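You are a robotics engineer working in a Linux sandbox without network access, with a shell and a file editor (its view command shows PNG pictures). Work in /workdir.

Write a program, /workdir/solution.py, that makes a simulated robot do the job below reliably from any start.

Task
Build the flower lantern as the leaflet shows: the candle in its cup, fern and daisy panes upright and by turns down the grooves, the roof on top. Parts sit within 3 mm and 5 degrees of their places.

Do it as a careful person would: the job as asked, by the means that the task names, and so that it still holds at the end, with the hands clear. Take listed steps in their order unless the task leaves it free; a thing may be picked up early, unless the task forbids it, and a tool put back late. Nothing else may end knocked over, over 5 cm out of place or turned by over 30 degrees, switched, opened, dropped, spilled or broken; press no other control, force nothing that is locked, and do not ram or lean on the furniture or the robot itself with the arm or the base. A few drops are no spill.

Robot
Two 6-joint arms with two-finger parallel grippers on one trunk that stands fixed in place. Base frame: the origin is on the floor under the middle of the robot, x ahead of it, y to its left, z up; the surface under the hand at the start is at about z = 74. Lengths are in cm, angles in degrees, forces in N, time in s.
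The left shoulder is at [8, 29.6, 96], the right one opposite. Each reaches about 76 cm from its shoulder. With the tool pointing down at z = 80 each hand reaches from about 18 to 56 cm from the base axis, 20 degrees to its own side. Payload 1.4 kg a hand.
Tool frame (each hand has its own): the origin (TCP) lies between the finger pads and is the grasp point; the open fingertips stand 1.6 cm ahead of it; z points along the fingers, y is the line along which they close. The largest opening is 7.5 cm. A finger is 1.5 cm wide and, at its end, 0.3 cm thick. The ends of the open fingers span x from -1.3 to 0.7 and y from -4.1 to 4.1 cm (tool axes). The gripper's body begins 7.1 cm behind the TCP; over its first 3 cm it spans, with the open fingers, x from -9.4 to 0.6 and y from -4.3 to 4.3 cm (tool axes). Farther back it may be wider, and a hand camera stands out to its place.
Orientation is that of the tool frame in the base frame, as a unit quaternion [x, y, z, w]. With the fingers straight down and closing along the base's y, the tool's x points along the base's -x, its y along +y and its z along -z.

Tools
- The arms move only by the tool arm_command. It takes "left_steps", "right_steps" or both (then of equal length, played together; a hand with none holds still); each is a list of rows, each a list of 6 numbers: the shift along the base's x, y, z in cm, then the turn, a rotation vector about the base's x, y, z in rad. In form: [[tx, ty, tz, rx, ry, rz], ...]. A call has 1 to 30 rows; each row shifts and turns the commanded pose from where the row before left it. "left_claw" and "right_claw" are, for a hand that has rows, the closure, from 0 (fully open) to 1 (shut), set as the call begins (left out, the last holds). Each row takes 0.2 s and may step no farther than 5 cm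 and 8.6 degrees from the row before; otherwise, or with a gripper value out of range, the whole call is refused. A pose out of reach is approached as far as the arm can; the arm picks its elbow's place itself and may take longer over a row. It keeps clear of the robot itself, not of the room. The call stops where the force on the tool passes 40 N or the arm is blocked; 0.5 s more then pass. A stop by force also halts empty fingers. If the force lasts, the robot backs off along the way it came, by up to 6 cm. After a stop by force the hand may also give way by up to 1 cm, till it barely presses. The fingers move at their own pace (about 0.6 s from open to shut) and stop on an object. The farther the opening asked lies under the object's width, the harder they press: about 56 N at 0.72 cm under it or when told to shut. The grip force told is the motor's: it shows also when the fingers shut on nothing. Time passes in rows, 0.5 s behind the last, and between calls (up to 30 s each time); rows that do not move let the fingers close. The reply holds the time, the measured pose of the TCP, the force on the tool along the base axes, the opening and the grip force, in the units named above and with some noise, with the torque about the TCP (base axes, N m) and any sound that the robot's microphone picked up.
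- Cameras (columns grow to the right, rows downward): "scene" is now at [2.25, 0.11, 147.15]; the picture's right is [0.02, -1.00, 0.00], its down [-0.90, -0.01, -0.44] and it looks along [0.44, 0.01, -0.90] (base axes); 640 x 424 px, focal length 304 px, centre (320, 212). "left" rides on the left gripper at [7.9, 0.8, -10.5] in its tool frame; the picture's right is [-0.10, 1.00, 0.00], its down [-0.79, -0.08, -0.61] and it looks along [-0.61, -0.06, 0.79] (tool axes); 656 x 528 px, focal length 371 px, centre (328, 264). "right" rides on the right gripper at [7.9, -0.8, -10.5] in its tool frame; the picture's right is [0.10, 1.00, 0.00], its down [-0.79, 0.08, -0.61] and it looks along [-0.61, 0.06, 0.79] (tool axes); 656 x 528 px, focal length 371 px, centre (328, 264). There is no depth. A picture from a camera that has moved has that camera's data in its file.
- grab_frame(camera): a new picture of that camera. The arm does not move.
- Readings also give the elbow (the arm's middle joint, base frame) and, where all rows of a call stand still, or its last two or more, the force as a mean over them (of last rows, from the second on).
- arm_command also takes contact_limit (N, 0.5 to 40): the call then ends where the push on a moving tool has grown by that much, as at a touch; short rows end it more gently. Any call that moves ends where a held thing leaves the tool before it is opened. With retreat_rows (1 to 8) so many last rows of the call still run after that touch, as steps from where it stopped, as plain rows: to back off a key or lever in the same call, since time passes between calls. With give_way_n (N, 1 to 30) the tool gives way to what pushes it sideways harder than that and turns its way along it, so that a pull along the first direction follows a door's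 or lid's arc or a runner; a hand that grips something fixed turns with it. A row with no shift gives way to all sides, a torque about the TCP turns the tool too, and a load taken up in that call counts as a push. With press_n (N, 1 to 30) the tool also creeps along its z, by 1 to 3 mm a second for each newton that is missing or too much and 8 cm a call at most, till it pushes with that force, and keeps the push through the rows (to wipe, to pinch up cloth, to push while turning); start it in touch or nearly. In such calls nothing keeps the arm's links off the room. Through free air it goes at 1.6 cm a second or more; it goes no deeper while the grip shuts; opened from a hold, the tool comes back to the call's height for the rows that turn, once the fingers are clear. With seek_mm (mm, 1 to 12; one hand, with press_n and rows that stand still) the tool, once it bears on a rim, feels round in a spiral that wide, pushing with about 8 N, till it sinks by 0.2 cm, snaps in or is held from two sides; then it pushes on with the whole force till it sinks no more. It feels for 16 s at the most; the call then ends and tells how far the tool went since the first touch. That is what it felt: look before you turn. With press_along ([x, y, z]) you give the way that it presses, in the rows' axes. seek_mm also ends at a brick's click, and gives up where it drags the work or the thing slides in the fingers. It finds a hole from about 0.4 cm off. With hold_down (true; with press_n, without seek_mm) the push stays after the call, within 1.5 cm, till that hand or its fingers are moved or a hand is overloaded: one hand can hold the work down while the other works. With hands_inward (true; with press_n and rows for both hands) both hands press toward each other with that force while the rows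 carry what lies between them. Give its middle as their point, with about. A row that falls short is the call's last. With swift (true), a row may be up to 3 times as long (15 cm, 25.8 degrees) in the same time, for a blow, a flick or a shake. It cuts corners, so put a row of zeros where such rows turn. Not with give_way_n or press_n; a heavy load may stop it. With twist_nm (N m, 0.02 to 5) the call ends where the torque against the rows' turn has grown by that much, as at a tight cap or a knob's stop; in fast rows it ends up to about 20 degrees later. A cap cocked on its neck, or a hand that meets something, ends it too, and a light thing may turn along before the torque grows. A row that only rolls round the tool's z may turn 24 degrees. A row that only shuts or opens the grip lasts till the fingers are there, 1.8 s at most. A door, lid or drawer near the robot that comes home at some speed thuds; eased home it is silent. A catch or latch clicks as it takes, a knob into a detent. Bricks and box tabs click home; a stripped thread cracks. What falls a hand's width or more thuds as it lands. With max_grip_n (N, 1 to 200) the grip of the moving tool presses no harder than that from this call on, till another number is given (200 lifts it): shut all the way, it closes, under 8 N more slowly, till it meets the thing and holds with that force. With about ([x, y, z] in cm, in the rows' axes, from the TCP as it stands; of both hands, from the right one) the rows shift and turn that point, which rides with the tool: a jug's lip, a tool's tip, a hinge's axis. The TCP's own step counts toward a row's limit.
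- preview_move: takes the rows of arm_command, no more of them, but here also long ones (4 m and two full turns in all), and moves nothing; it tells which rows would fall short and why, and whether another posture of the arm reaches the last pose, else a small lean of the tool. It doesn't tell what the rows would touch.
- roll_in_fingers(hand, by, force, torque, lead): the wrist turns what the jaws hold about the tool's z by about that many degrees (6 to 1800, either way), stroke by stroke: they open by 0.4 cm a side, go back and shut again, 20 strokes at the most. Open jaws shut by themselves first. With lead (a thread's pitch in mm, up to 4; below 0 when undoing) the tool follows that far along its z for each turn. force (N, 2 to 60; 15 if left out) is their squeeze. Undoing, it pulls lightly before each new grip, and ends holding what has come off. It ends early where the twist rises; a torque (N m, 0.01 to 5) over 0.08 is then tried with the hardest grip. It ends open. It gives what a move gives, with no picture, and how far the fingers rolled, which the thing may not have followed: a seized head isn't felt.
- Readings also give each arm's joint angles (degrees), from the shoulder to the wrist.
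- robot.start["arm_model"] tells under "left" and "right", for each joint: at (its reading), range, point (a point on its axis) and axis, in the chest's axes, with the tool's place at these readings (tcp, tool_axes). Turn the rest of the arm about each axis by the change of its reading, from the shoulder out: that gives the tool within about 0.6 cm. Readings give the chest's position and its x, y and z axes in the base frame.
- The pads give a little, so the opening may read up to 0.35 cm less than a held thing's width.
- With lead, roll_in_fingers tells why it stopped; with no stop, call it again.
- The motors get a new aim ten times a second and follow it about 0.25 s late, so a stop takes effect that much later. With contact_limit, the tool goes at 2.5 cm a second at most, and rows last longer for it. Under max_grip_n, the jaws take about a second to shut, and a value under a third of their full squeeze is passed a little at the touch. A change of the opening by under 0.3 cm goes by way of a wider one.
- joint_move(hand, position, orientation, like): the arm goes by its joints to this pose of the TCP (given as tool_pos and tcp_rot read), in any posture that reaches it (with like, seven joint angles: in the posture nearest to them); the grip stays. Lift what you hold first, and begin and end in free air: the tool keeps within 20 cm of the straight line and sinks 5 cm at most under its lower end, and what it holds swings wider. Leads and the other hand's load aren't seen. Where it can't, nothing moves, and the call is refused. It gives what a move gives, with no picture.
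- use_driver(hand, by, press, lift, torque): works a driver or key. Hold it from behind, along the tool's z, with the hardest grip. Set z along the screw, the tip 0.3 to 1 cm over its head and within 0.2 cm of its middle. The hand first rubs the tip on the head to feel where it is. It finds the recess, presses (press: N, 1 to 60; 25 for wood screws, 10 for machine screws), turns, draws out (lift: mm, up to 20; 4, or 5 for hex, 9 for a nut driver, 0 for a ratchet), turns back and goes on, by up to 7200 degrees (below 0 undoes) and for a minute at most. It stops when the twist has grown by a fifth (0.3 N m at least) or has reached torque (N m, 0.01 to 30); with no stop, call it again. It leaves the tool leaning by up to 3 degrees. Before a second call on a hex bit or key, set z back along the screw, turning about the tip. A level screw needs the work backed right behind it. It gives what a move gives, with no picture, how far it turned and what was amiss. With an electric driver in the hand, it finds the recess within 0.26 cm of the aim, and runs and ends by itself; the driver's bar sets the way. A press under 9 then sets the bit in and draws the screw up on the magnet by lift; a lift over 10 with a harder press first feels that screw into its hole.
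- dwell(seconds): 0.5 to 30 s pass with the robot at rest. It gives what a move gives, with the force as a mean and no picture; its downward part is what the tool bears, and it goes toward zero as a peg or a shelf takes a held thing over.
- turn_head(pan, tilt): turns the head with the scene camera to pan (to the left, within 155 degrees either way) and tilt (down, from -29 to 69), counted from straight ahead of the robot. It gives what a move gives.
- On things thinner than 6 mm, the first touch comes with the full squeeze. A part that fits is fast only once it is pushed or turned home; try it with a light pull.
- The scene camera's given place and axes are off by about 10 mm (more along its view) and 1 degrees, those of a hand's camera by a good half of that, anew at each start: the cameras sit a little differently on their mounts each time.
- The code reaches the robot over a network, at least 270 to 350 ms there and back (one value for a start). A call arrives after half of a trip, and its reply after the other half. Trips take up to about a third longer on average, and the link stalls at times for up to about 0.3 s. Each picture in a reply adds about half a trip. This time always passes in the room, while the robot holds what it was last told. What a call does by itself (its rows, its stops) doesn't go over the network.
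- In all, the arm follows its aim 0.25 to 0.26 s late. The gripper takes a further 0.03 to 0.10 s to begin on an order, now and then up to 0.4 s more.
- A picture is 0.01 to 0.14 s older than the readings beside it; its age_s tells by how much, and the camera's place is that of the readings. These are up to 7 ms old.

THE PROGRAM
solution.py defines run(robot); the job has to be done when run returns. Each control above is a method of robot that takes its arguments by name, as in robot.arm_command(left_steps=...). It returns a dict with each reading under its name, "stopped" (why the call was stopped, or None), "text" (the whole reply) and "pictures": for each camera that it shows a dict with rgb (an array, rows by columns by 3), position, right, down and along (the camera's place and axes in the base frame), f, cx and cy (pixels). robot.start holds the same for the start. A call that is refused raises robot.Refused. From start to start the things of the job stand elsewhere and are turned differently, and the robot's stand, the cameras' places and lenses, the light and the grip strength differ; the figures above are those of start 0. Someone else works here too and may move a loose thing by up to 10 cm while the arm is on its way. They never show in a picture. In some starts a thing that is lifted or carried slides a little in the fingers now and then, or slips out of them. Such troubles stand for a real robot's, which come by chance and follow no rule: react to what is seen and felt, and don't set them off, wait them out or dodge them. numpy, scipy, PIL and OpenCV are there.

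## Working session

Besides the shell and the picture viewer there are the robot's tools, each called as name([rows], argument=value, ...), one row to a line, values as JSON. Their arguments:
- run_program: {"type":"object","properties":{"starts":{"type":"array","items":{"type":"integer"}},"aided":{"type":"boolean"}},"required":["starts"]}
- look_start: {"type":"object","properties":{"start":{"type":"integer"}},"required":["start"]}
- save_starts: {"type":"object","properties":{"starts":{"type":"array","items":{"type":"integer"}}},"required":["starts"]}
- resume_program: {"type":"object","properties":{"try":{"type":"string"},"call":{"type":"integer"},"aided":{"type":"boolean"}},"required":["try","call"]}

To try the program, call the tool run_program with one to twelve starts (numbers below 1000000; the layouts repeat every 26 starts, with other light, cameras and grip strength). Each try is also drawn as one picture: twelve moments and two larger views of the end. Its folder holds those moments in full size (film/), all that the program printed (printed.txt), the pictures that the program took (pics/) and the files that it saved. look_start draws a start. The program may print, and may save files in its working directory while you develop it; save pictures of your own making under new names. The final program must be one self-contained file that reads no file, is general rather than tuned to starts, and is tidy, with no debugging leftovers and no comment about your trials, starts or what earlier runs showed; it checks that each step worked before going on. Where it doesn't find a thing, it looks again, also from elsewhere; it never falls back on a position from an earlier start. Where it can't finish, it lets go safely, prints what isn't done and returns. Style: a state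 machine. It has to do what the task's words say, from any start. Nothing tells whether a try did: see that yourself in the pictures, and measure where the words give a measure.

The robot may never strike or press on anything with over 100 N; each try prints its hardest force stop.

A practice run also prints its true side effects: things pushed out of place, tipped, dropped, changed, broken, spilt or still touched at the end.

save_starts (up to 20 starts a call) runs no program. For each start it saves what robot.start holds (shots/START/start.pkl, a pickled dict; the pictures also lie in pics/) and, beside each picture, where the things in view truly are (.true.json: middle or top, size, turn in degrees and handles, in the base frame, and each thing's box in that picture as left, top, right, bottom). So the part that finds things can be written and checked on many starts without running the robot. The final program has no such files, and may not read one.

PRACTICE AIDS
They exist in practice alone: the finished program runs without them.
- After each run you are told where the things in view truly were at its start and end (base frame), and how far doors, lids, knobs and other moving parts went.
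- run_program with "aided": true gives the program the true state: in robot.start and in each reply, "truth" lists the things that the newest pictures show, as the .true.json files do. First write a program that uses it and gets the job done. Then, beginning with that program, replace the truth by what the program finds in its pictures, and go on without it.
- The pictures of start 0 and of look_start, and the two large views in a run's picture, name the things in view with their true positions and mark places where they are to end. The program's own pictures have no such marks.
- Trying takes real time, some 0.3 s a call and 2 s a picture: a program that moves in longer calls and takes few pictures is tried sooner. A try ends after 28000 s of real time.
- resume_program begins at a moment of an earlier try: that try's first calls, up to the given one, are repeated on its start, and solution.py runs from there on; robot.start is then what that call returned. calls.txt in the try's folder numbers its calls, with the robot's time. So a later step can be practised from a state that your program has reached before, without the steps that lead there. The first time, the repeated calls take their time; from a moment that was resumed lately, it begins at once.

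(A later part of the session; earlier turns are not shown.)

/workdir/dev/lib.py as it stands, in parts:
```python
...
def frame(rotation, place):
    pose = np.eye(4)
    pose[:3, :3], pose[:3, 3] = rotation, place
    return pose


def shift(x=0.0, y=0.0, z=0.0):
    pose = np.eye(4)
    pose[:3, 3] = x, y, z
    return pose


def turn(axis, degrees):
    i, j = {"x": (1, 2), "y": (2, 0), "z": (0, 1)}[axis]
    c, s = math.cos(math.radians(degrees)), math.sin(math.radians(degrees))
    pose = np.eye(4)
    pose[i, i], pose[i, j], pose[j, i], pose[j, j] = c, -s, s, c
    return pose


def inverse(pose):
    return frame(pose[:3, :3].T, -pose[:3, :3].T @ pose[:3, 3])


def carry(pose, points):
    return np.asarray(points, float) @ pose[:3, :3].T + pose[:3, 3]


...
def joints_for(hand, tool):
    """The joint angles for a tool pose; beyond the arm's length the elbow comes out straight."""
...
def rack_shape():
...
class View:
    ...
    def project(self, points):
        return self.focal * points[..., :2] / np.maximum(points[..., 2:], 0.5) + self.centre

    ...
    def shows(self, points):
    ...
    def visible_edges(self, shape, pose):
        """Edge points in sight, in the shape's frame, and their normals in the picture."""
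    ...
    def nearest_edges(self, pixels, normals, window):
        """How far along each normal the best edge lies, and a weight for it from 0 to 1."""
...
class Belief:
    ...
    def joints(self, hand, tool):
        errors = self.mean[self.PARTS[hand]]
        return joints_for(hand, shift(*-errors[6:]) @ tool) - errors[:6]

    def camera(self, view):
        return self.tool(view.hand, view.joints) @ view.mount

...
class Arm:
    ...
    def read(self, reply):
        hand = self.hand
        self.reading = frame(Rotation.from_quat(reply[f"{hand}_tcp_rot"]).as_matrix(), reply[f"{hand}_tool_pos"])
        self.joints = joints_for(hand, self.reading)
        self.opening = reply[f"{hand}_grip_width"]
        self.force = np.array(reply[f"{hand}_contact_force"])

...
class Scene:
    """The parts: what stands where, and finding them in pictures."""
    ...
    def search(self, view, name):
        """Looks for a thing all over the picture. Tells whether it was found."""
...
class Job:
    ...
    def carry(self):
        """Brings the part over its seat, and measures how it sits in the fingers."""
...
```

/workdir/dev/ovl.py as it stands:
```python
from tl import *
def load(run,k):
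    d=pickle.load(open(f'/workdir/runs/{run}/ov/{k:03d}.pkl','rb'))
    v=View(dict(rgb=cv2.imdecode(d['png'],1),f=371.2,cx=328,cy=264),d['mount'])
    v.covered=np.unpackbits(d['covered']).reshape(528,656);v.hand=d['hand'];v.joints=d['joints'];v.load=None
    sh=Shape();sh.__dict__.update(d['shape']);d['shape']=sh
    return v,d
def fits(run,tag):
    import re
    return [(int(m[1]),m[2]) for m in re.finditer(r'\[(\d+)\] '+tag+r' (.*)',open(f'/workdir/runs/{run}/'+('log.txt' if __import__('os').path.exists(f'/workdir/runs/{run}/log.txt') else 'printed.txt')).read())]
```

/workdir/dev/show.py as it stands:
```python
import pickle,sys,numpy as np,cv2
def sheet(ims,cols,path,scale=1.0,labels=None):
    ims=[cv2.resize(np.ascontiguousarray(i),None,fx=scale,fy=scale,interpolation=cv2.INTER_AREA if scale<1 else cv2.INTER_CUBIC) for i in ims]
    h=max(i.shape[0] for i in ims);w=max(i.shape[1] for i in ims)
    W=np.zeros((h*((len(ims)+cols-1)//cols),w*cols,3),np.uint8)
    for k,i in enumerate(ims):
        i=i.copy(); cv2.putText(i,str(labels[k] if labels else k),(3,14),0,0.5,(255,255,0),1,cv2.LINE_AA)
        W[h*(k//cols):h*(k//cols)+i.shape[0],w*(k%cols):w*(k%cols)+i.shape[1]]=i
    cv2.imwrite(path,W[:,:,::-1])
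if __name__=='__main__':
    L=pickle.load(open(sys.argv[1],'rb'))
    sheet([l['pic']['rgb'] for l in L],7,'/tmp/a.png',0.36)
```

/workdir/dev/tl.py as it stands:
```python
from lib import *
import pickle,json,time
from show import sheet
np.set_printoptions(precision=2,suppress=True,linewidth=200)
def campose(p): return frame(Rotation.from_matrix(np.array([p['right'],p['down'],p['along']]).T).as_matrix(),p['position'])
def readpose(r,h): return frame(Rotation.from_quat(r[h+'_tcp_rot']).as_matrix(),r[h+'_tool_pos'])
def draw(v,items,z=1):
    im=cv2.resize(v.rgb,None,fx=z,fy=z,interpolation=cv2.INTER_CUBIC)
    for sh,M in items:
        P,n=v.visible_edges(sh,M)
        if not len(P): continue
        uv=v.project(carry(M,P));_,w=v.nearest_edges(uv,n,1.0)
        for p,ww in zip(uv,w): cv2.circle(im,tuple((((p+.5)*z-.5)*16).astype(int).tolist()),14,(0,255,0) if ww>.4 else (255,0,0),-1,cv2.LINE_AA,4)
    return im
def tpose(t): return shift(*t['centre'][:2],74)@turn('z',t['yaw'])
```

```bash
cd /workdir/dev; sed -n 278,375p ../runs/019_start19/log.txt | grep -v "track" | cut -c1-130;  sed -n 28,40p ../runs/019_start19/log.txt | cut -c1-130
```

```text
CHOOSE call 201 t533 real681
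PLAN rack right key 4 groove 3 tilt 5 margin 6.0
APPROACH call 201 t533 real682
GRASP call 206 t548 real700
LIFT call 210 t557 real711
    TRUE daisy pane [23.6, 3.8, 82.1] y-96.0 t0
CARRY call 211 t559 real713
    TRUE daisy pane [23.3, -14.3, 92.8] y-65.0 t1
  [96] check_load r  s0.81 t0.00 n117 3.0 0.2 -3.8 -0.1 0.1 0.0
LINE_UP call 213 t564 real724
   off line_up 5.1 -3.7 120.7 -0.8 -0.2 0.3 F [ 1. -0.  1.] w 0.3
    TRUE daisy pane [23.0, -14.9, 91.4] y-65.0 t1
    TRUE daisy pane [23.2, -14.9, 91.5] y-65.0 t0
ENTER call 217 t573 real742
    TRUE daisy pane [23.3, -14.9, 90.3] y-65.0 t0
   off enter -0.2 -1.2 95.4 -0.6 0.0 0.2 F [0. 0. 2.] w 0.3
LOWER call 218 t579 real749
   off lower -0.2 -1.2 95.4 -0.6 0.0 0.2 F [0. 0. 2.] w 0.3
    STOP 219 stopped in row 5 (right hand): the force on the tool changed by as much as was asked; the commanded pose now lies on 
    TRUE daisy pane [23.2, -15.1, 90.3] y-65.0 t0
    move False False [-0.9 -1.  35.2  0.1 -0.5 -0.1] sag [ 0.6 -2.2  3.2  0.2 -0.2 -0.3]
   off lower -0.7 0.5 95.6 -0.5 0.1 -0.1 F [-1. -1.  1.] w 0.3
WITHDRAW call 219 t581 real752
    TRUE daisy pane [23.1, -15.3, 94.1] y-65.0 t0
CARRY call 220 t583 real755
    TRUE daisy pane [23.3, -14.9, 93.3] y-65.0 t1
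    move True True [ 1.6 -1.3  3.   0.1  0.4 -0. ] sag [-0.7 -1.2  0.6  0.1 -0.6 -0.2]
  [100] check_load r  s0.81 t0.00 n117 0.0 0.1 -0.1 0.1 0.0 0.0
LINE_UP call 222 t585 real762
   off line_up -0.7 -0.8 125.1 0.3 -0.3 0.0 F [0. 1. 0.] w 0.3
ENTER call 224 t590 real771
   off enter -0.8 -1.2 95.5 -0.5 -0.1 -0.1 F [-1.  1.  3.] w 0.3
LOWER call 225 t597 real782
   off lower -0.8 -1.2 95.5 -0.5 -0.1 -0.1 F [-1.  1.  3.] w 0.3
    STOP 226 stopped in row 5 (right hand): the force on the tool changed by as much as was asked; the commanded pose now lies on 
    TRUE daisy pane [23.0, -15.3, 90.3] y-66.0 t0
    move False False [-1.7 -3.1 35.  -0.3 -0.2 -0.2] sag [-0.9 -0.9  1.   0.4 -0.9  0.1]
   off lower -2.6 2.8 95.4 -0.0 0.3 -0.2 F [-1. -1.  1.] w 0.3
WITHDRAW call 226 t598 real786
    TRUE daisy pane [23.1, -15.2, 93.9] y-65.0 t0
CARRY call 227 t600 real789
    TRUE daisy pane [23.4, -14.8, 93.0] y-65.0 t1
  [103] check_load r  s0.79 t0.00 n117 0.0 0.1 0.0 -0.0 -0.0 0.1
LINE_UP call 229 t603 real798
   off line_up 0.9 -4.1 122.2 -0.7 -0.3 0.6 F [-0.  1. -0.] w 0.3
ENTER call 231 t609 real807
   off enter -0.9 -0.7 95.3 -0.3 0.1 -0.1 F [1. 0. 3.] w 0.3
LOWER call 232 t615 real814
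   off lower -0.9 -0.7 95.3 -0.3 0.1 -0.1 F [1. 0. 3.] w 0.3
    STOP 233 stopped in row 5 (right hand): the force on the tool changed by as much as was asked; the commanded pose now lies on 
    move False False [-2.4 -3.7 35.2  0.1 -0.5 -0.2] sag [-2.7 -1.8  0.8  0.1 -0.6 -0.3]
   off lower -2.6 3.0 95.4 -0.5 0.2 -0.2 F [-1.  0.  1.] w 0.3
WITHDRAW call 233 t617 real818
    TRUE daisy pane [22.8, -15.4, 93.9] y-66.0 t1
CARRY call 234 t618 real821
    TRUE daisy pane [23.1, -14.8, 93.0] y-65.0 t1
  [106] check_load r  s0.78 t0.00 n117 -0.1 -0.0 0.1 0.1 0.1 -0.1
LINE_UP call 236 t621 real828
   off line_up 0.8 1.6 122.6 0.6 0.1 0.0 F [ 0. -1. -1.] w 0.3
ENTER call 238 t626 real837
   off enter -0.5 0.1 95.5 -0.3 0.0 -0.0 F [-0.  0.  3.] w 0.3
LOWER call 239 t632 real844
   off lower -0.5 0.1 95.5 -0.3 0.0 -0.0 F [-0.  0.  3.] w 0.3
    STOP 240 stopped in row 5 (right hand): the force on the tool changed by as much as was asked; the commanded pose now lies on 
    move False False [-2.7 -3.7 34.9 -0.2 -0.1 -0.1] sag [-2.3 -2.6  0.4  0.5 -1.  -0.4]
   off lower -2.6 4.1 95.4 0.0 0.2 -0.1 F [-2. -1.  2.] w 0.3
WITHDRAW call 240 t634 real847
CARRY call 241 t635 real850
  [109] check_load r  s0.77 t0.00 n117 0.0 0.0 -0.0 -0.0 0.0 -0.0
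LINE_UP call 243 t638 real858
   off line_up -1.5 -0.1 121.1 -0.3 0.0 -0.3 F [-0. -0.  0.] w 0.3
ENTER call 245 t643 real867
    TRUE daisy pane [23.2, -14.8, 90.1] y-65.0 t1
   off enter 0.1 -0.5 93.0 -0.4 -0.0 -0.2 F [1. 1. 0.] w 0.3
LOWER call 246 t649 real875
   off lower 0.1 -0.5 93.0 -0.4 -0.0 -0.2 F [1. 1. 0.] w 0.3
    TRUE daisy pane [23.2, -14.8, 86.5] y-65.0 t1
   off lower -0.4 -1.0 57.2 -0.4 -0.0 -0.2 F [ 0. -0.  1.] w 0.3
    TRUE daisy pane [23.2, -14.7, 82.9] y-65.0 t1
   off lower 0.5 -0.7 21.2 -0.3 -0.1 -0.0 F [-1.  1.  1.] w 0.3
    TRUE daisy pane [23.2, -14.7, 80.6] y-65.0 t1
   off lower 1.0 -1.3 -2.3 -0.6 -0.1 -0.0 F [-0. -0.  1.] w 0.3
    TRUE daisy pane [23.3, -14.6, 80.4] y-65.0 t0
VERIFY call 251 t660 real920
  [21] track l roof s0.84 t0.97 n109 -0.7 -1.9 0.5 -0.2 0.2 -0.2
  [22] track l candle s0.78 t0.98 n57 0.4 -0.7 0.8 -0.0 0.1 0.1
CHOOSE call 20 t68 real91
PLAN candle right key candle groove None tilt 15 margin 6.0
APPROACH call 20 t68 real94
  [23] track r candle s0.79 t0.91 n55 -4.2 0.7 0.5 0.0 0.5 0.0
  [24] track r candle s0.74 t1.00 n47 -0.8 0.2 -0.1 -0.2 0.1 -0.0
GRASP call 26 t89 real114
  [25] track r candle s0.00 t0.00 n0 0.0 0.0 0.0 0.0 0.0 0.0
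  [26] track r candle s0.00 t0.00 n0 0.0 0.0 0.0 0.0 0.0 0.0
The grip on the candle missed.
REVIEW call 31 t101 real125
  [27] track r base s0.84 t0.91 n385 -1.9 -0.3 -2.5 -0.3 0.5 0.3
```

```bash
cd /workdir/dev; sed -n 15,30p ../runs/019_start23/log.txt | cut -c1-230; echo ...;  sed -n 76,90p ../runs/019_start23/log.txt | cut -c1-200; echo ...; sed -n 232,310p ../runs/019_start23/log.txt | cut -c1-130
```

```text
  [7] search r candle s0.93 t0.97 n58 0.0 0.0 0.0 0.0 0.0 0.0
SORT_PANES call 9 t41 real66
  [8] track r base s0.85 t0.98 n565 -1.7 4.9 0.9 0.2 -0.1 -0.0
  [9] track r rack s0.73 t0.89 n117 -0.9 1.3 0.4 0.2 0.1 0.1
  [10] track r roof s0.92 t1.00 n125 -0.9 0.7 0.1 0.1 0.1 0.0
  [11] track r candle s0.89 t0.91 n57 4.8 1.0 1.9 -0.1 -0.2 0.1
  [12] track r base s0.83 t0.95 n640 -2.0 0.9 -0.3 0.3 0.2 -0.2
  [13] track r rack s0.78 t0.77 n229 -0.7 0.3 1.4 0.3 0.3 -0.2
  [14] track r roof s0.83 t0.99 n140 -1.4 0.4 -0.9 0.2 0.2 -0.1
    STOP 15 stopped in row 6 (left hand): the arm was blocked; the commanded pose is now the measured one
    move False False [-105.6  451.9   66.7   -0.2    1.1   84.6] sag [0. 0. 0. 0. 0. 0.]
    STOP 17 stopped in row 4 (left hand): the force on the tool passed its limit at 40 N (the readings are from after the stop); the commanded pose is now the measured one
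    move False False [-64.2 475.6  63.6  -0.8   1.7  32.9] sag [0. 0. 0. 0. 0. 0.]
CHOOSE call 18 t65 real94
PLAN candle right key candle groove None tilt 23 margin 6.0
APPROACH call 18 t65 real95
...
   off lower 0.4 -0.6 0.5 -0.1 -0.3 -0.1 F [-2. -1.  2.] w 3.62
VERIFY call 54 t155 real219
  [28] track r base s0.84 t0.95 n559 0.1 -0.8 -0.4 -0.1 0.0 0.1
  [29] find_part r base s0.90 t0.96 n51 1.4 0.3 1.2 -0.5 -1.0 0.2
CHOOSE call 56 t157 real223
PLAN base left key base groove None tilt 15 margin 6.0
APPROACH call 56 t157 real225
    STOP 59 stopped in row 7 (left hand): the force on the tool passed its limit at 40 N (the readings are from after the stop); the commanded pose is now the measured one
    move False True [-63.1 514.4  93.4   0.    0.5  86.1] sag [0. 0. 0. 0. 0. 0.]
  [30] track l base s0.00 t0.00 n0 0.0 0.0 0.0 0.0 0.0 0.0
  [31] track l base s0.00 t0.00 n0 0.0 0.0 0.0 0.0 0.0 0.0
The base is not where it was.
SURVEY call 60 t168 real235
  [32] search l base s0.71 t0.91 n575 0.0 0.0 0.0 0.0 0.0 0.0
  [33] track l roof s0.86 t0.99 n130 0.9 0.2 1.7 -0.3 0.0 0.1
...
CHOOSE call 150 t393 real550
PLAN rack left key 4 groove 1 tilt 15 margin 5.9
APPROACH call 150 t393 real550
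    move True True [ 0.4 -1.5  3.3 -0.1 -0.2 -0. ] sag [ 2.  -3.3 -2.6  0.   0.3 -0.4]
  [68] track l rack s0.64 t0.81 n337 -3.2 0.3 -1.8 -0.1 0.4 -0.1
  [69] track l rack s0.64 t0.81 n338 -3.2 0.3 -1.8 -0.1 0.3 -0.1
  [70] track l rack s0.59 t0.83 n308 -2.4 0.1 -0.6 0.1 0.3 -0.1
  [71] track l rack s0.59 t0.83 n308 -2.4 0.1 -0.6 0.1 0.3 -0.1
The rack is not where it was.
SURVEY call 155 t408 real571
  [72] track l base s0.66 t0.80 n333 -2.2 -1.4 -0.5 0.1 -0.1 -0.5
  [73] track l base s0.67 t0.80 n341 -2.2 -1.5 -0.5 0.1 -0.1 -0.6
  search l rack none
  [74] track l roof s0.80 t0.76 n106 -1.4 -0.6 -1.8 0.2 -0.0 -0.3
  [75] track l base s0.71 t0.81 n513 1.2 3.7 -3.3 0.5 -0.0 0.3
  [76] search l rack s0.71 t0.82 n322 0.0 0.0 0.0 0.0 0.0 0.0
  [77] track l roof s0.77 t0.84 n155 3.0 2.3 -5.4 0.4 0.1 0.5
CHOOSE call 159 t421 real597
PLAN rack left key 4 groove 1 tilt 5 margin 6.0
APPROACH call 159 t421 real598
  [78] track l rack s0.62 t0.80 n296 -3.2 1.3 0.4 -0.5 0.2 -0.3
  [79] track l rack s0.62 t0.80 n296 -3.4 1.4 0.5 -0.5 0.2 -0.3
  [80] track l rack s0.59 t0.82 n318 -0.9 0.3 0.2 -0.2 0.2 -0.1
  [81] track l rack s0.59 t0.82 n318 -0.9 0.3 0.3 -0.2 0.2 -0.2
The rack is not where it was.
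SURVEY call 164 t440 real619
  [82] track l base s0.68 t0.79 n337 -2.0 -3.0 1.9 -0.2 -0.1 -0.5
  [83] track l base s0.68 t0.79 n336 -1.9 -3.1 1.7 -0.2 -0.1 -0.6
  search l rack none
  [84] track l roof s0.80 t0.74 n107 -1.2 -1.5 -0.1 0.1 -0.1 -0.2
  [85] track l base s0.72 t0.79 n513 1.6 2.2 -1.6 0.2 -0.0 0.3
  [86] search l rack s0.70 t0.81 n331 0.0 0.0 0.0 0.0 0.0 0.0
  [87] track l roof s0.77 t0.89 n155 3.1 1.8 -4.3 0.3 0.1 0.5
CHOOSE call 168 t453 real644
PLAN rack left key 4 groove 1 tilt 15 margin 5.5
APPROACH call 168 t453 real644
  [88] track l rack s0.65 t0.80 n313 0.7 2.6 1.1 -0.3 -0.2 -0.1
  [89] track l rack s0.65 t0.80 n313 0.7 2.6 1.1 -0.3 -0.2 -0.1
  [90] track l rack s0.61 t0.84 n311 0.1 0.1 0.7 -0.0 -0.1 -0.1
  [91] track l rack s0.61 t0.84 n311 0.1 0.1 0.7 -0.0 -0.1 -0.1
GRASP call 173 t467 real662
  [92] track l rack s0.58 t0.80 n278 0.3 -1.1 0.0 -0.2 -0.1 -0.2
  [93] track l rack s0.58 t0.80 n278 0.3 -1.1 -0.0 -0.2 -0.1 -0.2
The grip on the fern pane missed.
REVIEW call 178 t480 real675
  [94] track l base s0.68 t0.80 n319 -2.4 -3.0 1.5 -0.3 0.0 -0.4
  [95] track l base s0.68 t0.80 n319 -2.3 -3.1 1.4 -0.2 0.0 -0.4
  [96] track l rack s0.61 t0.80 n358 1.2 -1.7 2.9 0.0 -0.1 -0.2
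  [97] track l rack s0.61 t0.80 n357 1.3 -1.7 2.9 0.1 -0.0 -0.1
  [98] track l roof s0.79 t0.73 n101 -1.3 -0.3 -1.8 0.1 0.1 -0.1
CHOOSE call 180 t482 real682
PLAN rack left key 4 groove 1 tilt 5 margin 6.0
APPROACH call 180 t482 real682
  [99] track l rack s0.63 t0.83 n296 -3.8 -0.1 -0.4 -0.5 0.4 -0.1
  [100] track l rack s0.63 t0.83 n292 -3.8 -0.1 -0.4 -0.5 0.3 -0.1
  [101] track l rack s0.59 t0.82 n322 -2.1 -0.9 0.2 -0.2 0.3 -0.2
  [102] track l rack s0.59 t0.82 n322 -2.1 -0.9 0.2 -0.2 0.2 -0.2
The rack is not where it was.
SURVEY call 185 t496 real702
  [103] track l base s0.67 t0.79 n329 -0.6 -1.6 1.0 -0.2 -0.0 -0.2
  [104] track l base s0.67 t0.79 n329 -0.6 -1.6 0.9 -0.2 -0.0 -0.3
  search l rack none
  [105] track l roof s0.80 t0.81 n109 -0.1 0.0 -0.7 0.1 -0.0 -0.0
  [106] track l base s0.70 t0.81 n514 2.3 2.2 -1.8 0.2 -0.0 0.4
  [107] search l rack s0.69 t0.81 n323 0.0 0.0 0.0 0.0 0.0 0.0
  [108] track l roof s0.79 t0.89 n155 2.8 2.7 -3.7 0.3 0.1 0.5
CHOOSE call 189 t506 real721
PLAN rack left key 4 groove 1 tilt 15 margin 5.5
APPROACH call 189 t506 real722
  [109] track l rack s0.64 t0.81 n318 0.6 2.4 0.5 -0.2 -0.2 -0.2
  [110] track l rack s0.64 t0.81 n315 0.6 2.4 0.5 -0.2 -0.1 -0.2
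  [111] track l rack s0.61 t0.81 n309 0.2 0.3 0.8 -0.1 -0.1 -0.1
  [112] track l rack s0.61 t0.81 n309 0.2 0.3 0.8 -0.1 -0.1 -0.1
GRASP call 194 t521 real739
  [113] track l rack s0.60 t0.80 n296 0.1 -0.7 0.1 -0.0 -0.1 -0.1
  [114] track l rack s0.60 t0.80 n296 0.1 -0.7 0.1 -0.0 -0.1 -0.1
The grip on the fern pane missed.
REVIEW call 199 t533 real754
  [115] track l base s0.69 t0.82 n322 -2.0 -2.2 1.4 -0.3 0.0 -0.3
```

View /workdir/runs/019_start23/film.png

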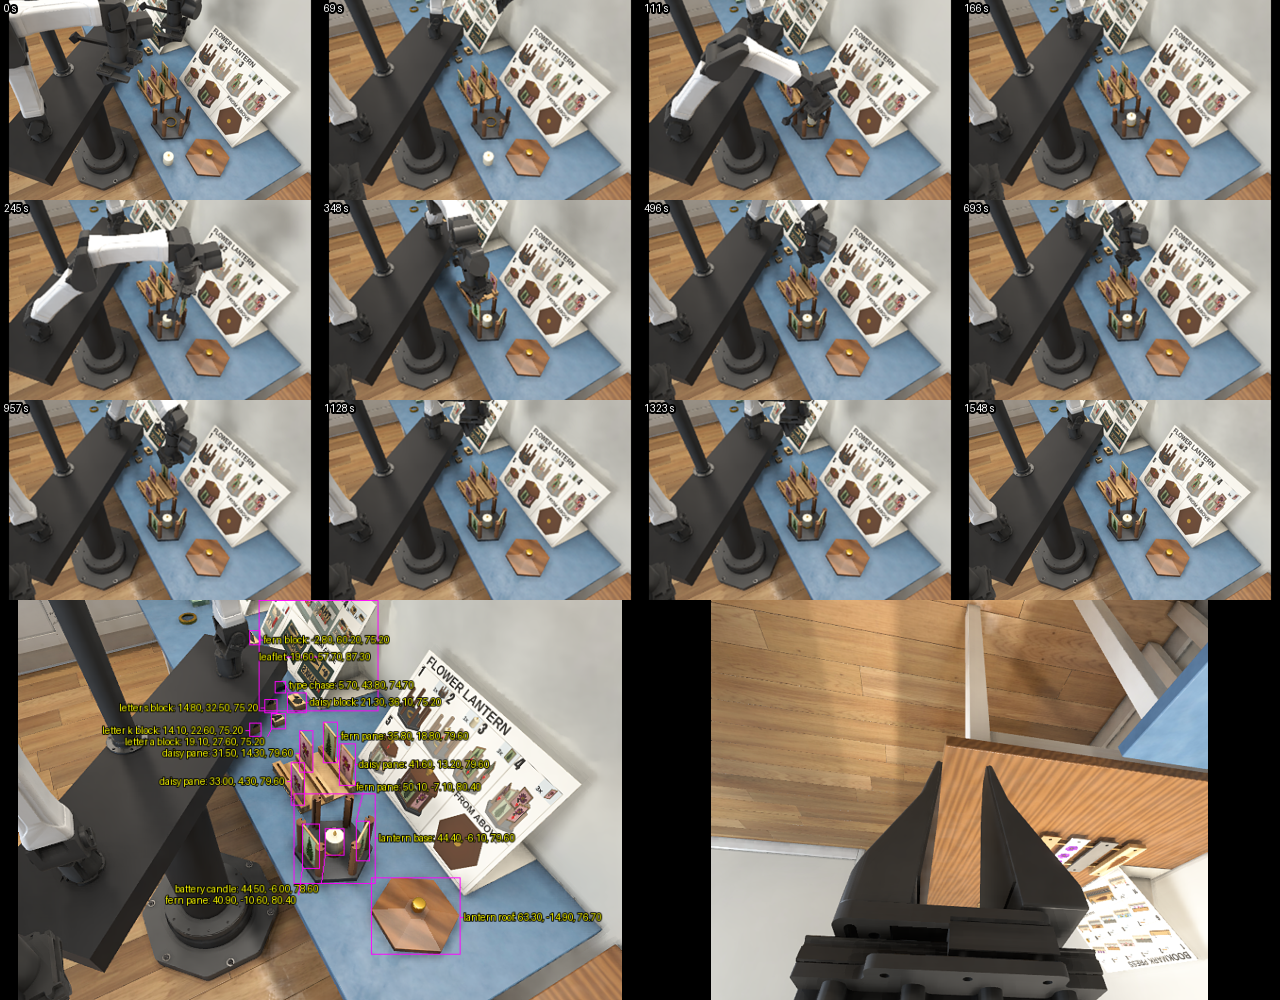

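```bash
cd /workdir/dev; python3 - <<'E'
import pickle,numpy as np
from tl import *
TR=pickle.load(open(f'../runs/019_start23/trace.pkl','rb'))
for t in TR:
    if t[2]=='left' and t[0]<66:
        P=frame(Rotation.from_quat(t[4]).as_matrix(),t[3])
        print(t[0],t[1],t[2],t[3],t[5],t[6],joints_for(t[2],P).round(0))
for s in range(26):
    T=[t for c in('scene','left','right') for t in json.load(open(f'/workdir/shots/{s}/pics/000_{c}.true.json'))['things']]
    L={tuple(t['centre']):t for t in T if t['name']=='leaflet'}
    b=[t for t in T if t['name']=='lantern base'][0]
    print(s,b['centre'][:2],[(t['centre'][:2],t['yaw']) for t in L.values()])
print([t for t in T if t['name']=='leaflet'][0])
E
python3 - <<'E'
import cv2
ims=[cv2.imread(f'/workdir/runs/019_start23/ov/{k:03d}.jpg') for k in (80,92)]
cv2.imwrite('/tmp/a.png',cv2.resize(cv2.hconcat(ims),None,fx=.7,fy=.7,interpolation=cv2.INTER_AREA))
E
```

```text
2 8.5 left [24.07, 49.76, 103.15] 7.5 [1.6, 0.1, -0.1] [-48.  -4.  96.  73.  88.  -8.]
3 11.9 left [27.78, 18.01, 102.18] 7.5 [0.5, 0.5, 0.9] [ 28.  -6. 100.  75.  95.  23.]
5 24.6 left [28.91, 25.78, 101.7] 7.5 [-0.7, -0.6, -2.5] [  9.  -8. 103.  80.  75. -63.]
7 37.7 left [24.94, 49.14, 102.54] 7.5 [-0.7, -0.7, -1.2] [-48.  -4.  98.  72.  84.  -5.]
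15 63.1 left [33.3, 44.67, 100.57] 7.5 [-0.1, 0.9, -0.4] [-31.   5.  93.  68.  83.  -9.]
17 65.2 left [35.01, 42.77, 100.26] 7.5 [-0.3, -0.2, 0.5] [-26.   7.  91.  68.  83.  -6.]
20 70.6 left [25.27, 49.51, 103.02] 7.5 [1.1, 0.2, 1.3] [-48.  -4.  96.  72.  85.  -5.]
57 161.2 left [24.98, 49.48, 102.96] 4.0 [1.1, 0.8, 0.3] [-48.  -4.  97.  72.  85.  -5.]
59 167.8 left [34.61, 43.73, 100.5] 4.0 [1.0, 0.0, 0.2] [-28.   6.  92.  67.  83.  -7.]
61 172.9 left [37.84, 0.09, 99.15] 4.0 [-2.4, 2.4, -1.9] [42. 34. 57. 73. 87.  4.]
64 187.0 left [25.45, 49.66, 103.23] 4.0 [1.8, 1.1, 0.9] [-48.  -4.  96.  72.  84.  -5.]
0 [39.4, -1.7] [([59.0, -0.9], -90.0)]
1 [38.9, -0.2] [([59.7, 3.0], -90.0)]
2 [43.0, 2.9] [([64.7, 3.0], -90.0)]
3 [38.0, 8.6] [([59.7, 8.0], -90.0)]
4 [36.2, 7.7] [([54.7, 8.0], -90.0)]
5 [35.3, -10.6] [([59.7, 52.0], -90.0)]
6 [38.6, 7.8] [([64.1, 6.5], -90.0)]
7 [44.1, -3.5] [([64.6, 1.0], -90.0)]
8 [44.0, 3.2] [([65.0, -4.3], -91.0)]
9 [38.9, -6.7] [([59.7, -7.0], -90.0)]
10 [47.3, 6.4] []
11 [34.9, 8.9] [([54.9, 7.1], -89.0)]
12 [38.9, -4.8] [([59.7, -2.0], -90.0)]
13 [48.1, -3.3] []
14 [35.4, -8.3] [([54.7, -7.0], -90.0)]
15 [35.3, -7.2] [([54.7, -7.0], -90.0)]
16 [33.9, 2.2] [([59.7, 3.0], -90.0)]
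17 [37.7, 4.1] [([59.2, 4.6], -91.0)]
18 [37.4, -4.6] [([59.7, -7.0], -90.0)]
19 [28.4, -12.2] [([54.7, -12.4], -90.0)]
20 [47.6, -2.2] []
21 [35.6, 7.8] [([59.7, 8.0], -90.0)]
22 [40.1, -3.5] [([64.7, -2.0], -90.0)]
23 [45.8, -4.9] [([64.1, 13.7], -46.0), ([19.6, 57.7], -45.0)]
24 [40.5, 7.2] [([59.6, 9.4], -90.0)]
25 [40.6, -7.1] [([59.7, -7.0], -90.0)]
{'name': 'leaflet', 'centre': [59.7, -7.0, 87.3], 'size': [42.0, 19.3, 26.5], 'yaw': -90.0, 'tilt': 0, 'foot_top_z': [74.0, 100.5], 'box': [259, 48, 458, 214]}
```

View /tmp/a.png

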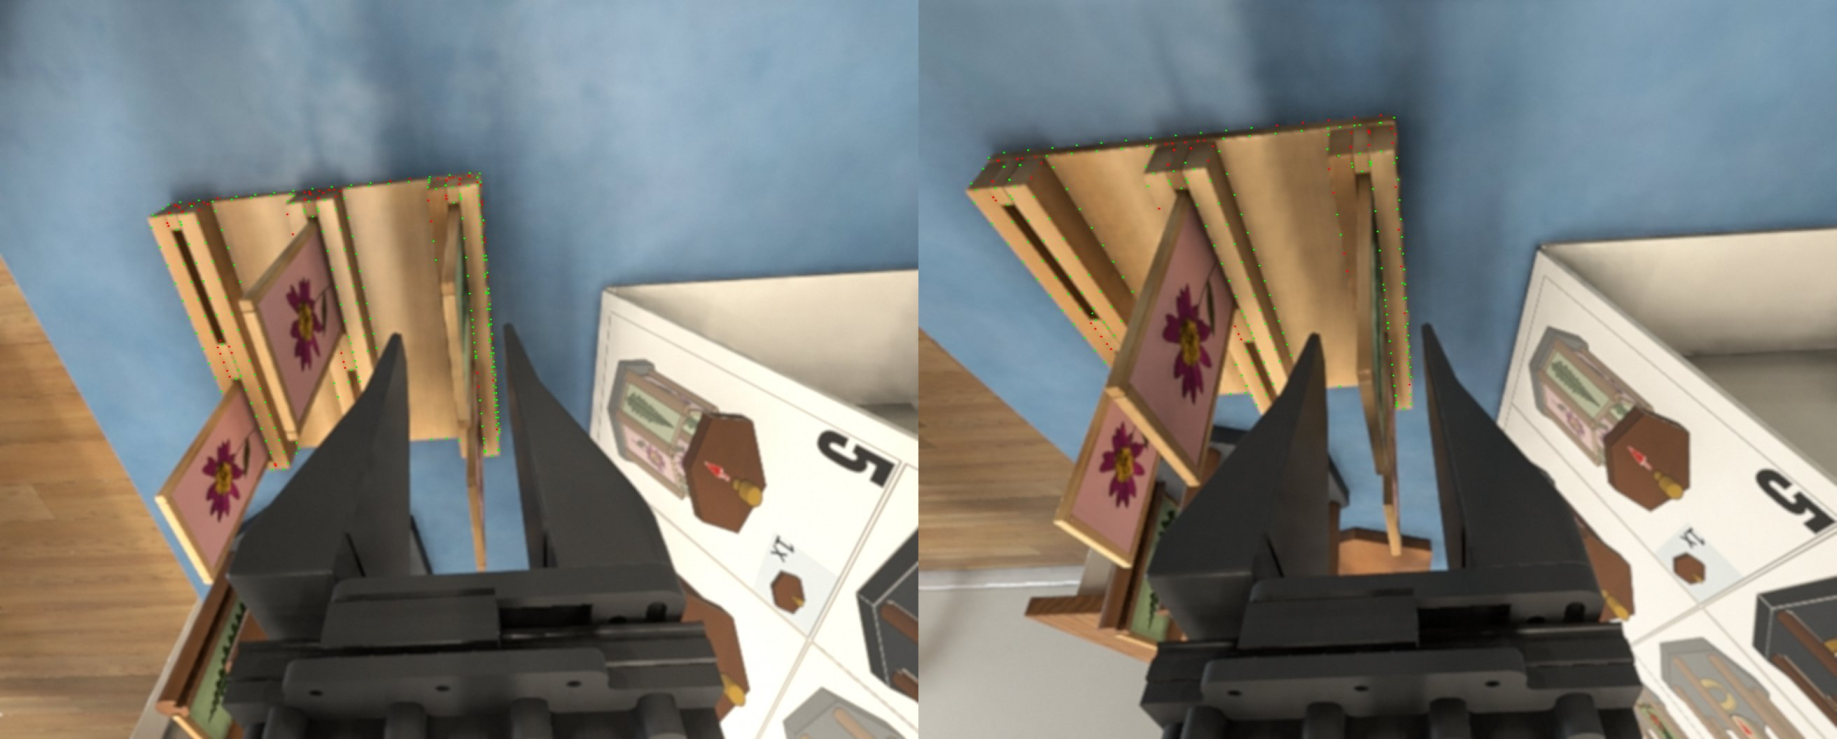

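```bash
cd /workdir/dev; export OMP_NUM_THREADS=1 OPENBLAS_NUM_THREADS=1; cat > /tmp/t.py <<'E'
import sys;sys.path.insert(0,'/workdir/dev')
from ovl import *
ims=[]
for run,k in (('019_start19',96),('019_start23',int(sys.argv[1])),('018_start5',33)):
    v,d=load(run,k)
    for pose in (inverse(d['mount'])@d['cov'],d['pose']):
        im=draw(v,[(d['shape'],pose)],4)
        c=(v.project(carry(pose,[[0,0,9]]))[0]*4).astype(int)
        ims.append(im[480:1750,c[0]-130:c[0]+130])
sheet(ims,6,'/tmp/a.png',0.85)
E
grep check_load ../runs/019_start23/log.txt | head -8; python3 /tmp/t.py $(sed -n 127p ../runs/019_start23/log.txt | sed 's/.*\[\([0-9]*\)\].*/\1/')
```

```text
  [18] check_load r  s0.78 t0.89 n39 -0.5 -0.1 -0.1 0.1 -0.6 0.0
  [22] check_load r  s0.78 t0.90 n39 0.0 0.0 -0.1 0.0 0.0 0.0
  [41] check_load r  s0.81 t0.00 n125 -1.3 0.0 -4.4 -0.0 0.8 0.3
  [53] check_load l  s0.72 t0.00 n126 -1.0 -0.0 2.1 0.0 -1.1 -0.6
  [57] check_load l  s0.70 t0.00 n125 1.2 -0.2 -2.5 -0.0 1.7 0.5
  [60] check_load l  s0.72 t0.00 n132 0.1 0.0 -0.3 0.1 -0.5 -0.4
```

View /tmp/a.png

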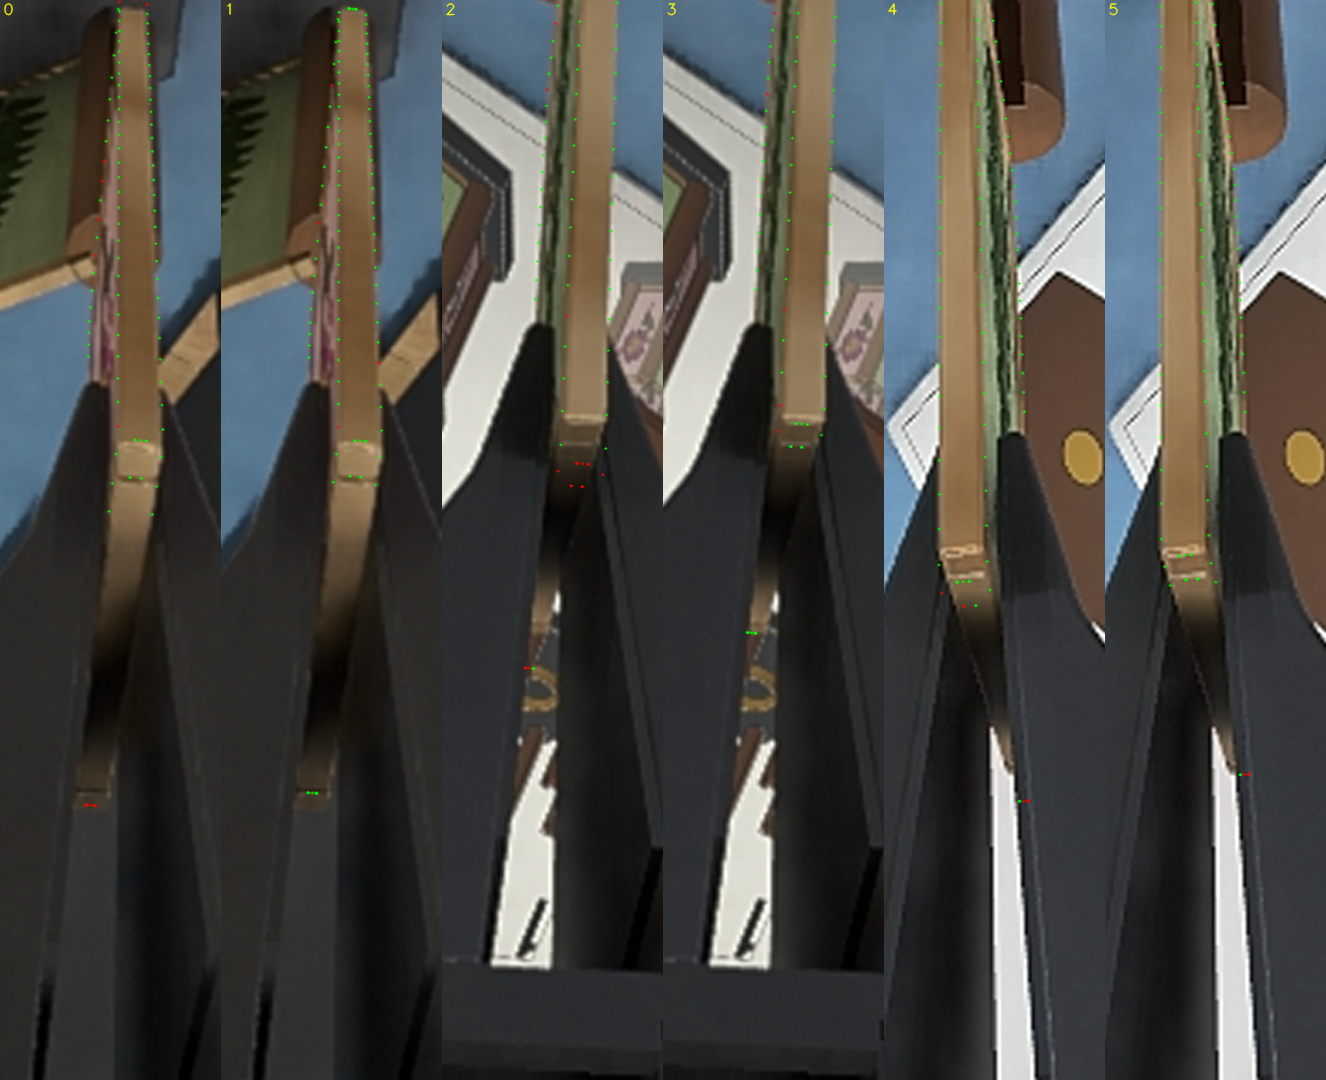

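```bash
cd /workdir/dev; export OMP_NUM_THREADS=1 OPENBLAS_NUM_THREADS=1; cat > /tmp/t.py <<'E'
import sys,re,glob;sys.path.insert(0,'/workdir/dev')
from ovl import *
import collections
D=collections.defaultdict(list)
for r in sorted(glob.glob('/workdir/runs/01[1-9]*')):
    run=r.split('/')[-1]
    for tag in ('track','search','find_part'):
        for k,s in fits(run,tag):
            w=s.split()
            try: D[tag,w[1]].append((float(w[2][1:]),float(w[3][1:]),int(w[4][1:]),run,k))
            except: pass
for key,v in D.items():
    a=np.array([x[:3] for x in v]);print(key,len(a),'s',np.percentile(a[:,0],[1,3,10,50,90]),'t',np.percentile(a[:,1],[1,3,10,50]))
# per-edge weights of the rack
sh=rack_shape();acc=np.zeros((len(sh.edges),2))
L=[x for x in D['track','rack'] if x[3][:3] in('018','019') and x[0]>.55][::3]
for s,t,n,run,k in L:
    v,d=load(run,k);P,N=v.visible_edges(d['shape'],d['pose'])
    _,w=v.nearest_edges(v.project(carry(d['pose'],P)),N,0.8)
    for sgn in (1,-1):
      for p,ww in zip(P*[sgn,sgn,1],w):
        i=np.where(abs(sh.edges[:,0]-p).sum(1)<1e-6)[0];acc[i]+=[ww,1]
G=collections.defaultdict(lambda:np.zeros(2))
for e,a in zip(sh.edges,acc):
    p,d=e[0],abs(e[1]).argmax();q=[round(abs(p[0]),2),round(min(abs(p[1]-r) for r in(-6.2,0,6.2)),2),round(p[2],2)];q[d]='*'
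    G[tuple(q)]+=a
for q,a in sorted(G.items(),key=lambda o:str(o[0])):
    if a[1]>20: print(q,round(a[0]/a[1],2),int(a[1]))
E
python3 /tmp/t.py
```

```text
('track', 'base') 1159 s [0.58 0.66 0.69 0.8  0.86] t [0.69 0.75 0.8  0.92]
('track', 'rack') 696 s [0.56 0.57 0.59 0.77 0.87] t [0.67 0.68 0.73 0.81]
('track', 'candle') 434 s [0.   0.   0.01 0.79 0.87] t [0.   0.   0.   0.87]
('track', 'roof') 284 s [0.08 0.67 0.77 0.82 0.89] t [0.18 0.71 0.77 0.95]
('search', 'base') 22 s [0.7  0.71 0.79 0.85 0.89] t [0.85 0.86 0.91 0.94]
('search', 'rack') 40 s [0.69 0.69 0.69 0.74 0.86] t [0.8  0.8  0.81 0.82]
('search', 'candle') 89 s [0.72 0.77 0.79 0.83 0.88] t [0.7  0.71 0.72 0.98]
('search', 'roof') 22 s [0.73 0.75 0.77 0.85 0.93] t [0.71 0.79 0.87 0.95]
('find_part', 'base') 59 s [0.33 0.34 0.66 0.89 0.93] t [0.12 0.17 0.6  0.92]
('*', np.float64(0.3), np.float64(0.55)) 0.54 1038
('*', np.float64(0.3), np.float64(2.38)) 0.64 18620
('*', np.float64(1.08), np.float64(0.55)) 0.75 8510
('*', np.float64(1.08), np.float64(2.38)) 0.79 16508
('*', np.float64(1.2), np.float64(0.0)) 0.58 674
('*', np.float64(1.2), np.float64(0.55)) 0.55 2972
(np.float64(1.05), '*', np.float64(0.55)) 0.63 32
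(np.float64(1.05), '*', np.float64(2.38)) 0.87 730
(np.float64(1.05), np.float64(0.3), '*') 0.49 748
(np.float64(6.96), '*', np.float64(0.55)) 0.68 24
(np.float64(6.96), '*', np.float64(2.38)) 0.86 818
(np.float64(6.96), np.float64(0.3), '*') 0.67 776
(np.float64(7.6), '*', np.float64(0.0)) 0.64 3608
(np.float64(7.6), '*', np.float64(0.55)) 0.59 7012
(np.float64(7.6), '*', np.float64(2.38)) 0.88 3018
(np.float64(7.6), np.float64(0.3), '*') 0.38 11248
(np.float64(7.6), np.float64(1.08), '*') 0.64 3516
(np.float64(7.6), np.float64(1.2), '*') 0.57 484
```

```bash
cd /workdir/dev; python3 - <<'E'
from tl import *
ims=[pickle.load(open(f'/workdir/shots/{s}/start.pkl','rb'))['pictures']['scene']['rgb'] for s in (0,4,10,13,19,23)]
sheet(ims,3,'/tmp/a.png',1,labels=[0,4,10,13,19,23])
E
```

```text
(no output)
```

View /tmp/a.png

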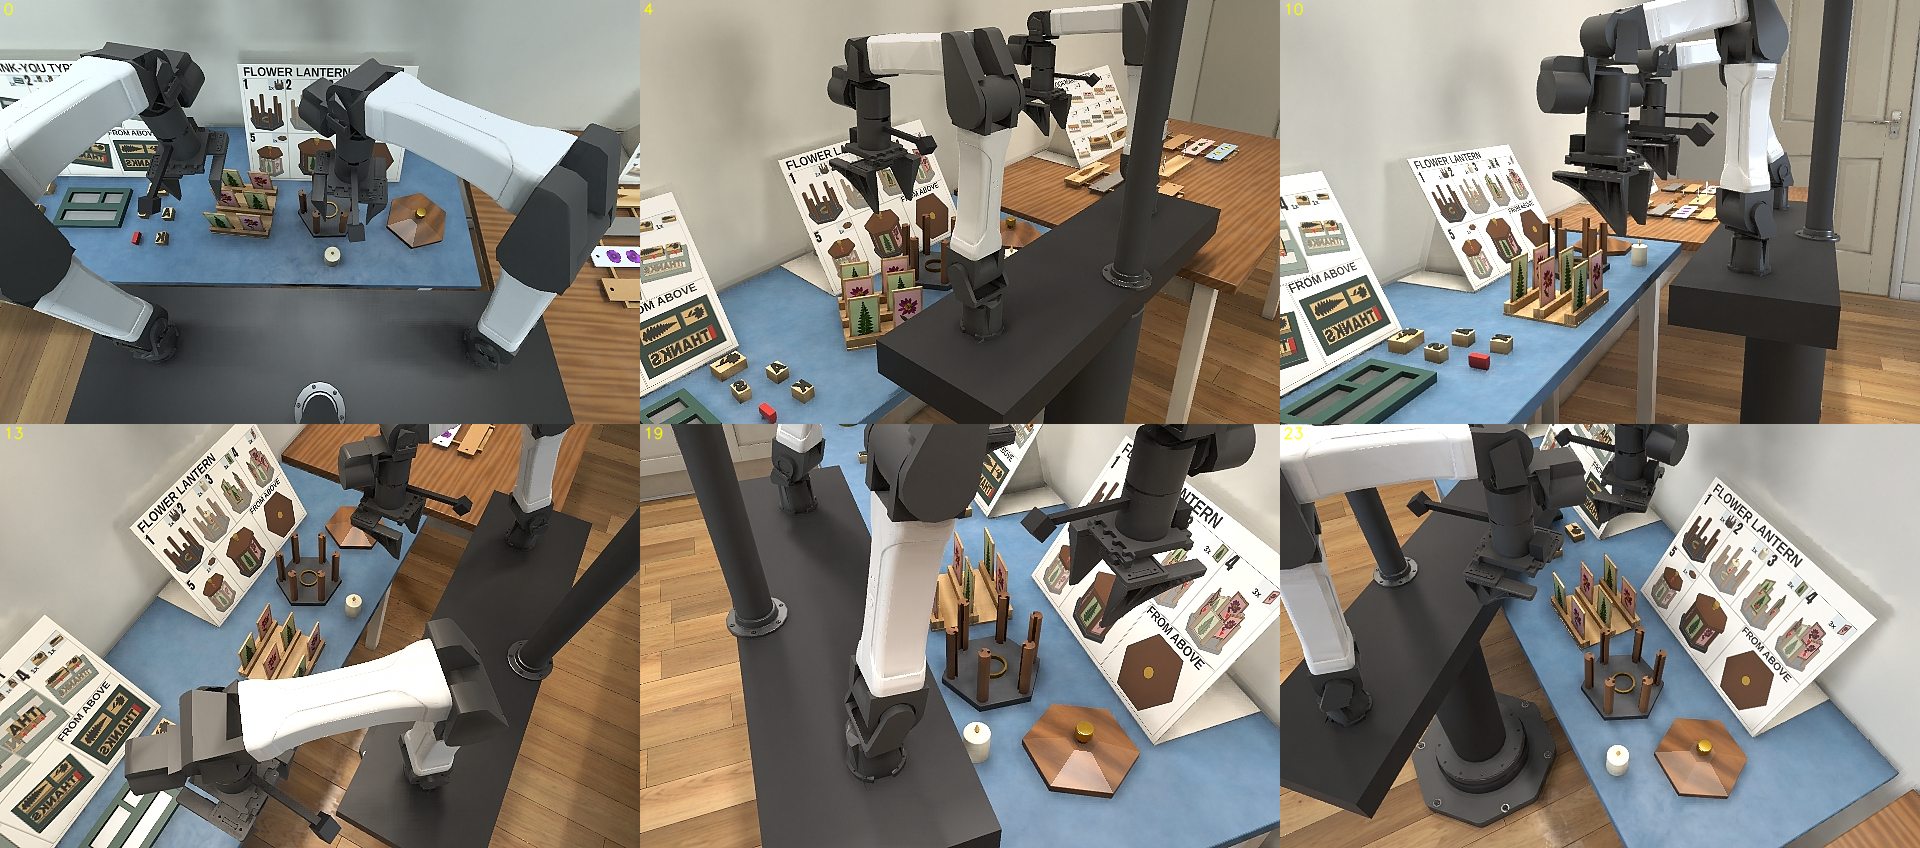

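```bash
cd /workdir/dev; export OMP_NUM_THREADS=1 OPENBLAS_NUM_THREADS=1; cat > ovv.py <<'E'
import sys,re,glob;sys.path.insert(0,'/workdir/dev')
from ovl import *
def overviews(run):
    s=open(f'/workdir/runs/{run}/log.txt').read();o=np.array(re.search(r'offsets \[(.*?)\]',s,re.S)[1].split(),float)
    sc=Scene();sc.belief.mean[:18]=o;seen=set();truth=None
    for m in re.finditer(r'\[(\d+)\]',s[:s.index('CHOOSE')]):
        v,d=load(run,int(m[1]));key=tuple(v.joints.round(2))
        for t in d['truth'] or []:
            if t['name']=='leaflet': truth=t
        if key not in seen: seen.add(key);sc.overviews.append(v)
    sc.overviews=sc.overviews[-8:]
    return sc,truth
E
cat > /tmp/t.py <<'E'
import sys;sys.path.insert(0,'/workdir/dev')
from ovv import *
ims=[]
for run in ('018_start2','018_start5','018_start11','018_start15','019_start19','019_start20','019_start23','019_start28'):
    sc,t=overviews(run);L=shift(*t['centre'][:2],74)@turn('z',t['yaw']+90);out=[]
    for v in sc.overviews:
        C=inverse(sc.belief.camera(v))@L
        red, green, blue = np.log(cv2.GaussianBlur(v.image, (0, 0), 1.0) + 12).transpose(2, 0, 1)
        traits = np.array([red - blue, green - (red + blue) / 2, (red + green + blue) / 3]);table = (blue - red > 0.12) & (blue > 4.2) & (v.covered == 0)
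        traits-=(np.median(traits[:, table], axis=1) - TABLE_TRAITS)[:,None,None]
        P=carry(C,[[-9.65+0.8,y,0] for y in range(-20,21)]);P=P[v.shows(P)]
        if len(P)>5:
            c,r=v.project(P).round().astype(int).T;tr=traits[:,r,c];b=tr[2]>np.percentile(tr[2],60);out.append(np.median(tr[:,b],1))
    print(run,t['centre'],t['yaw'],*out)
    v=sc.overviews[-1];C=inverse(sc.belief.camera(v))@L;im=v.rgb.copy()
    for y in (-21,21):
        for z in np.arange(0,26.6,1): 
            for s,col in((.4,(255,0,0)),(.5,(0,255,0))): cv2.circle(im,tuple(v.project(carry(C,[-9.65+s*z,y,z])).round().astype(int).tolist()),1,col,-1)
    for y in range(-21,22): cv2.circle(im,tuple(v.project(carry(C,[-9.65,y,0])).round().astype(int).tolist()),1,(255,0,0),-1)
    ims.append(im)
sheet(ims,4,'/tmp/a.png',0.72)
E
python3 /tmp/t.py
```

```text
018_start2 [64.7, 3.0, 87.3] -90.0 [0.06 0.01 0.32] [0.04 0.01 0.35] [0.05 0.01 0.33] [0.04 0.01 0.36] [0.04 0.01 0.39]
018_start5 [59.7, -12.0, 87.3] -90.0 [0.05 0.01 0.37] [ 0.04 -0.    0.23] [0.07 0.01 0.34] [0.07 0.01 0.36] [0.07 0.01 0.36] [0.05 0.   0.35] [0.04 0.01 0.24]
018_start11 [54.9, 7.1, 87.3] -89.0 [ 0.07  0.01 -0.08] [0.01 0.02 0.05] [-0.07  0.01  0.06] [-0.35  0.03 -0.03] [-0.38  0.03 -0.04] [-0.39  0.04  0.  ] [0.04 0.01 0.35] [-0.32  0.03 -0.02]
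018_start15 [54.7, -7.0, 87.3] -90.0 [0.07 0.01 0.4 ] [0.09 0.01 0.4 ] [0.06 0.01 0.33] [0.06 0.01 0.33] [ 0.08  0.01 -0.12] [ 0.07  0.   -0.05] [0.08 0.   0.27] [0.06 0.01 0.35]
019_start19 [54.7, -12.4, 87.3] -90.0 [0.08 0.02 0.33] [0.05 0.01 0.29] [0.09 0.01 0.34] [0.08 0.02 0.34] [0.02 0.02 0.01] [0.06 0.02 0.36] [0.04 0.02 0.42] [0.05 0.02 0.44]
019_start20 [69.4, -12.5, 87.3] -88.0 [0.06 0.01 0.29] [0.03 0.01 0.32] [0.08 0.01 0.39] [0.08 0.01 0.34] [0.07 0.02 0.44] [0.07 0.01 0.42]
019_start23 [64.1, 13.7, 87.3] -46.0 [0.03 0.01 0.26] [-0.01  0.02  0.36] [-0.05  0.02  0.02] [-0.31  0.02 -0.23] [-0.24  0.01 -0.16]
019_start28 [64.7, 3.0, 87.3] -90.0 [0.11 0.02 0.34] [0.08 0.02 0.39] [0.07 0.02 0.37] [0.09 0.02 0.35] [0.09 0.02 0.36]
```

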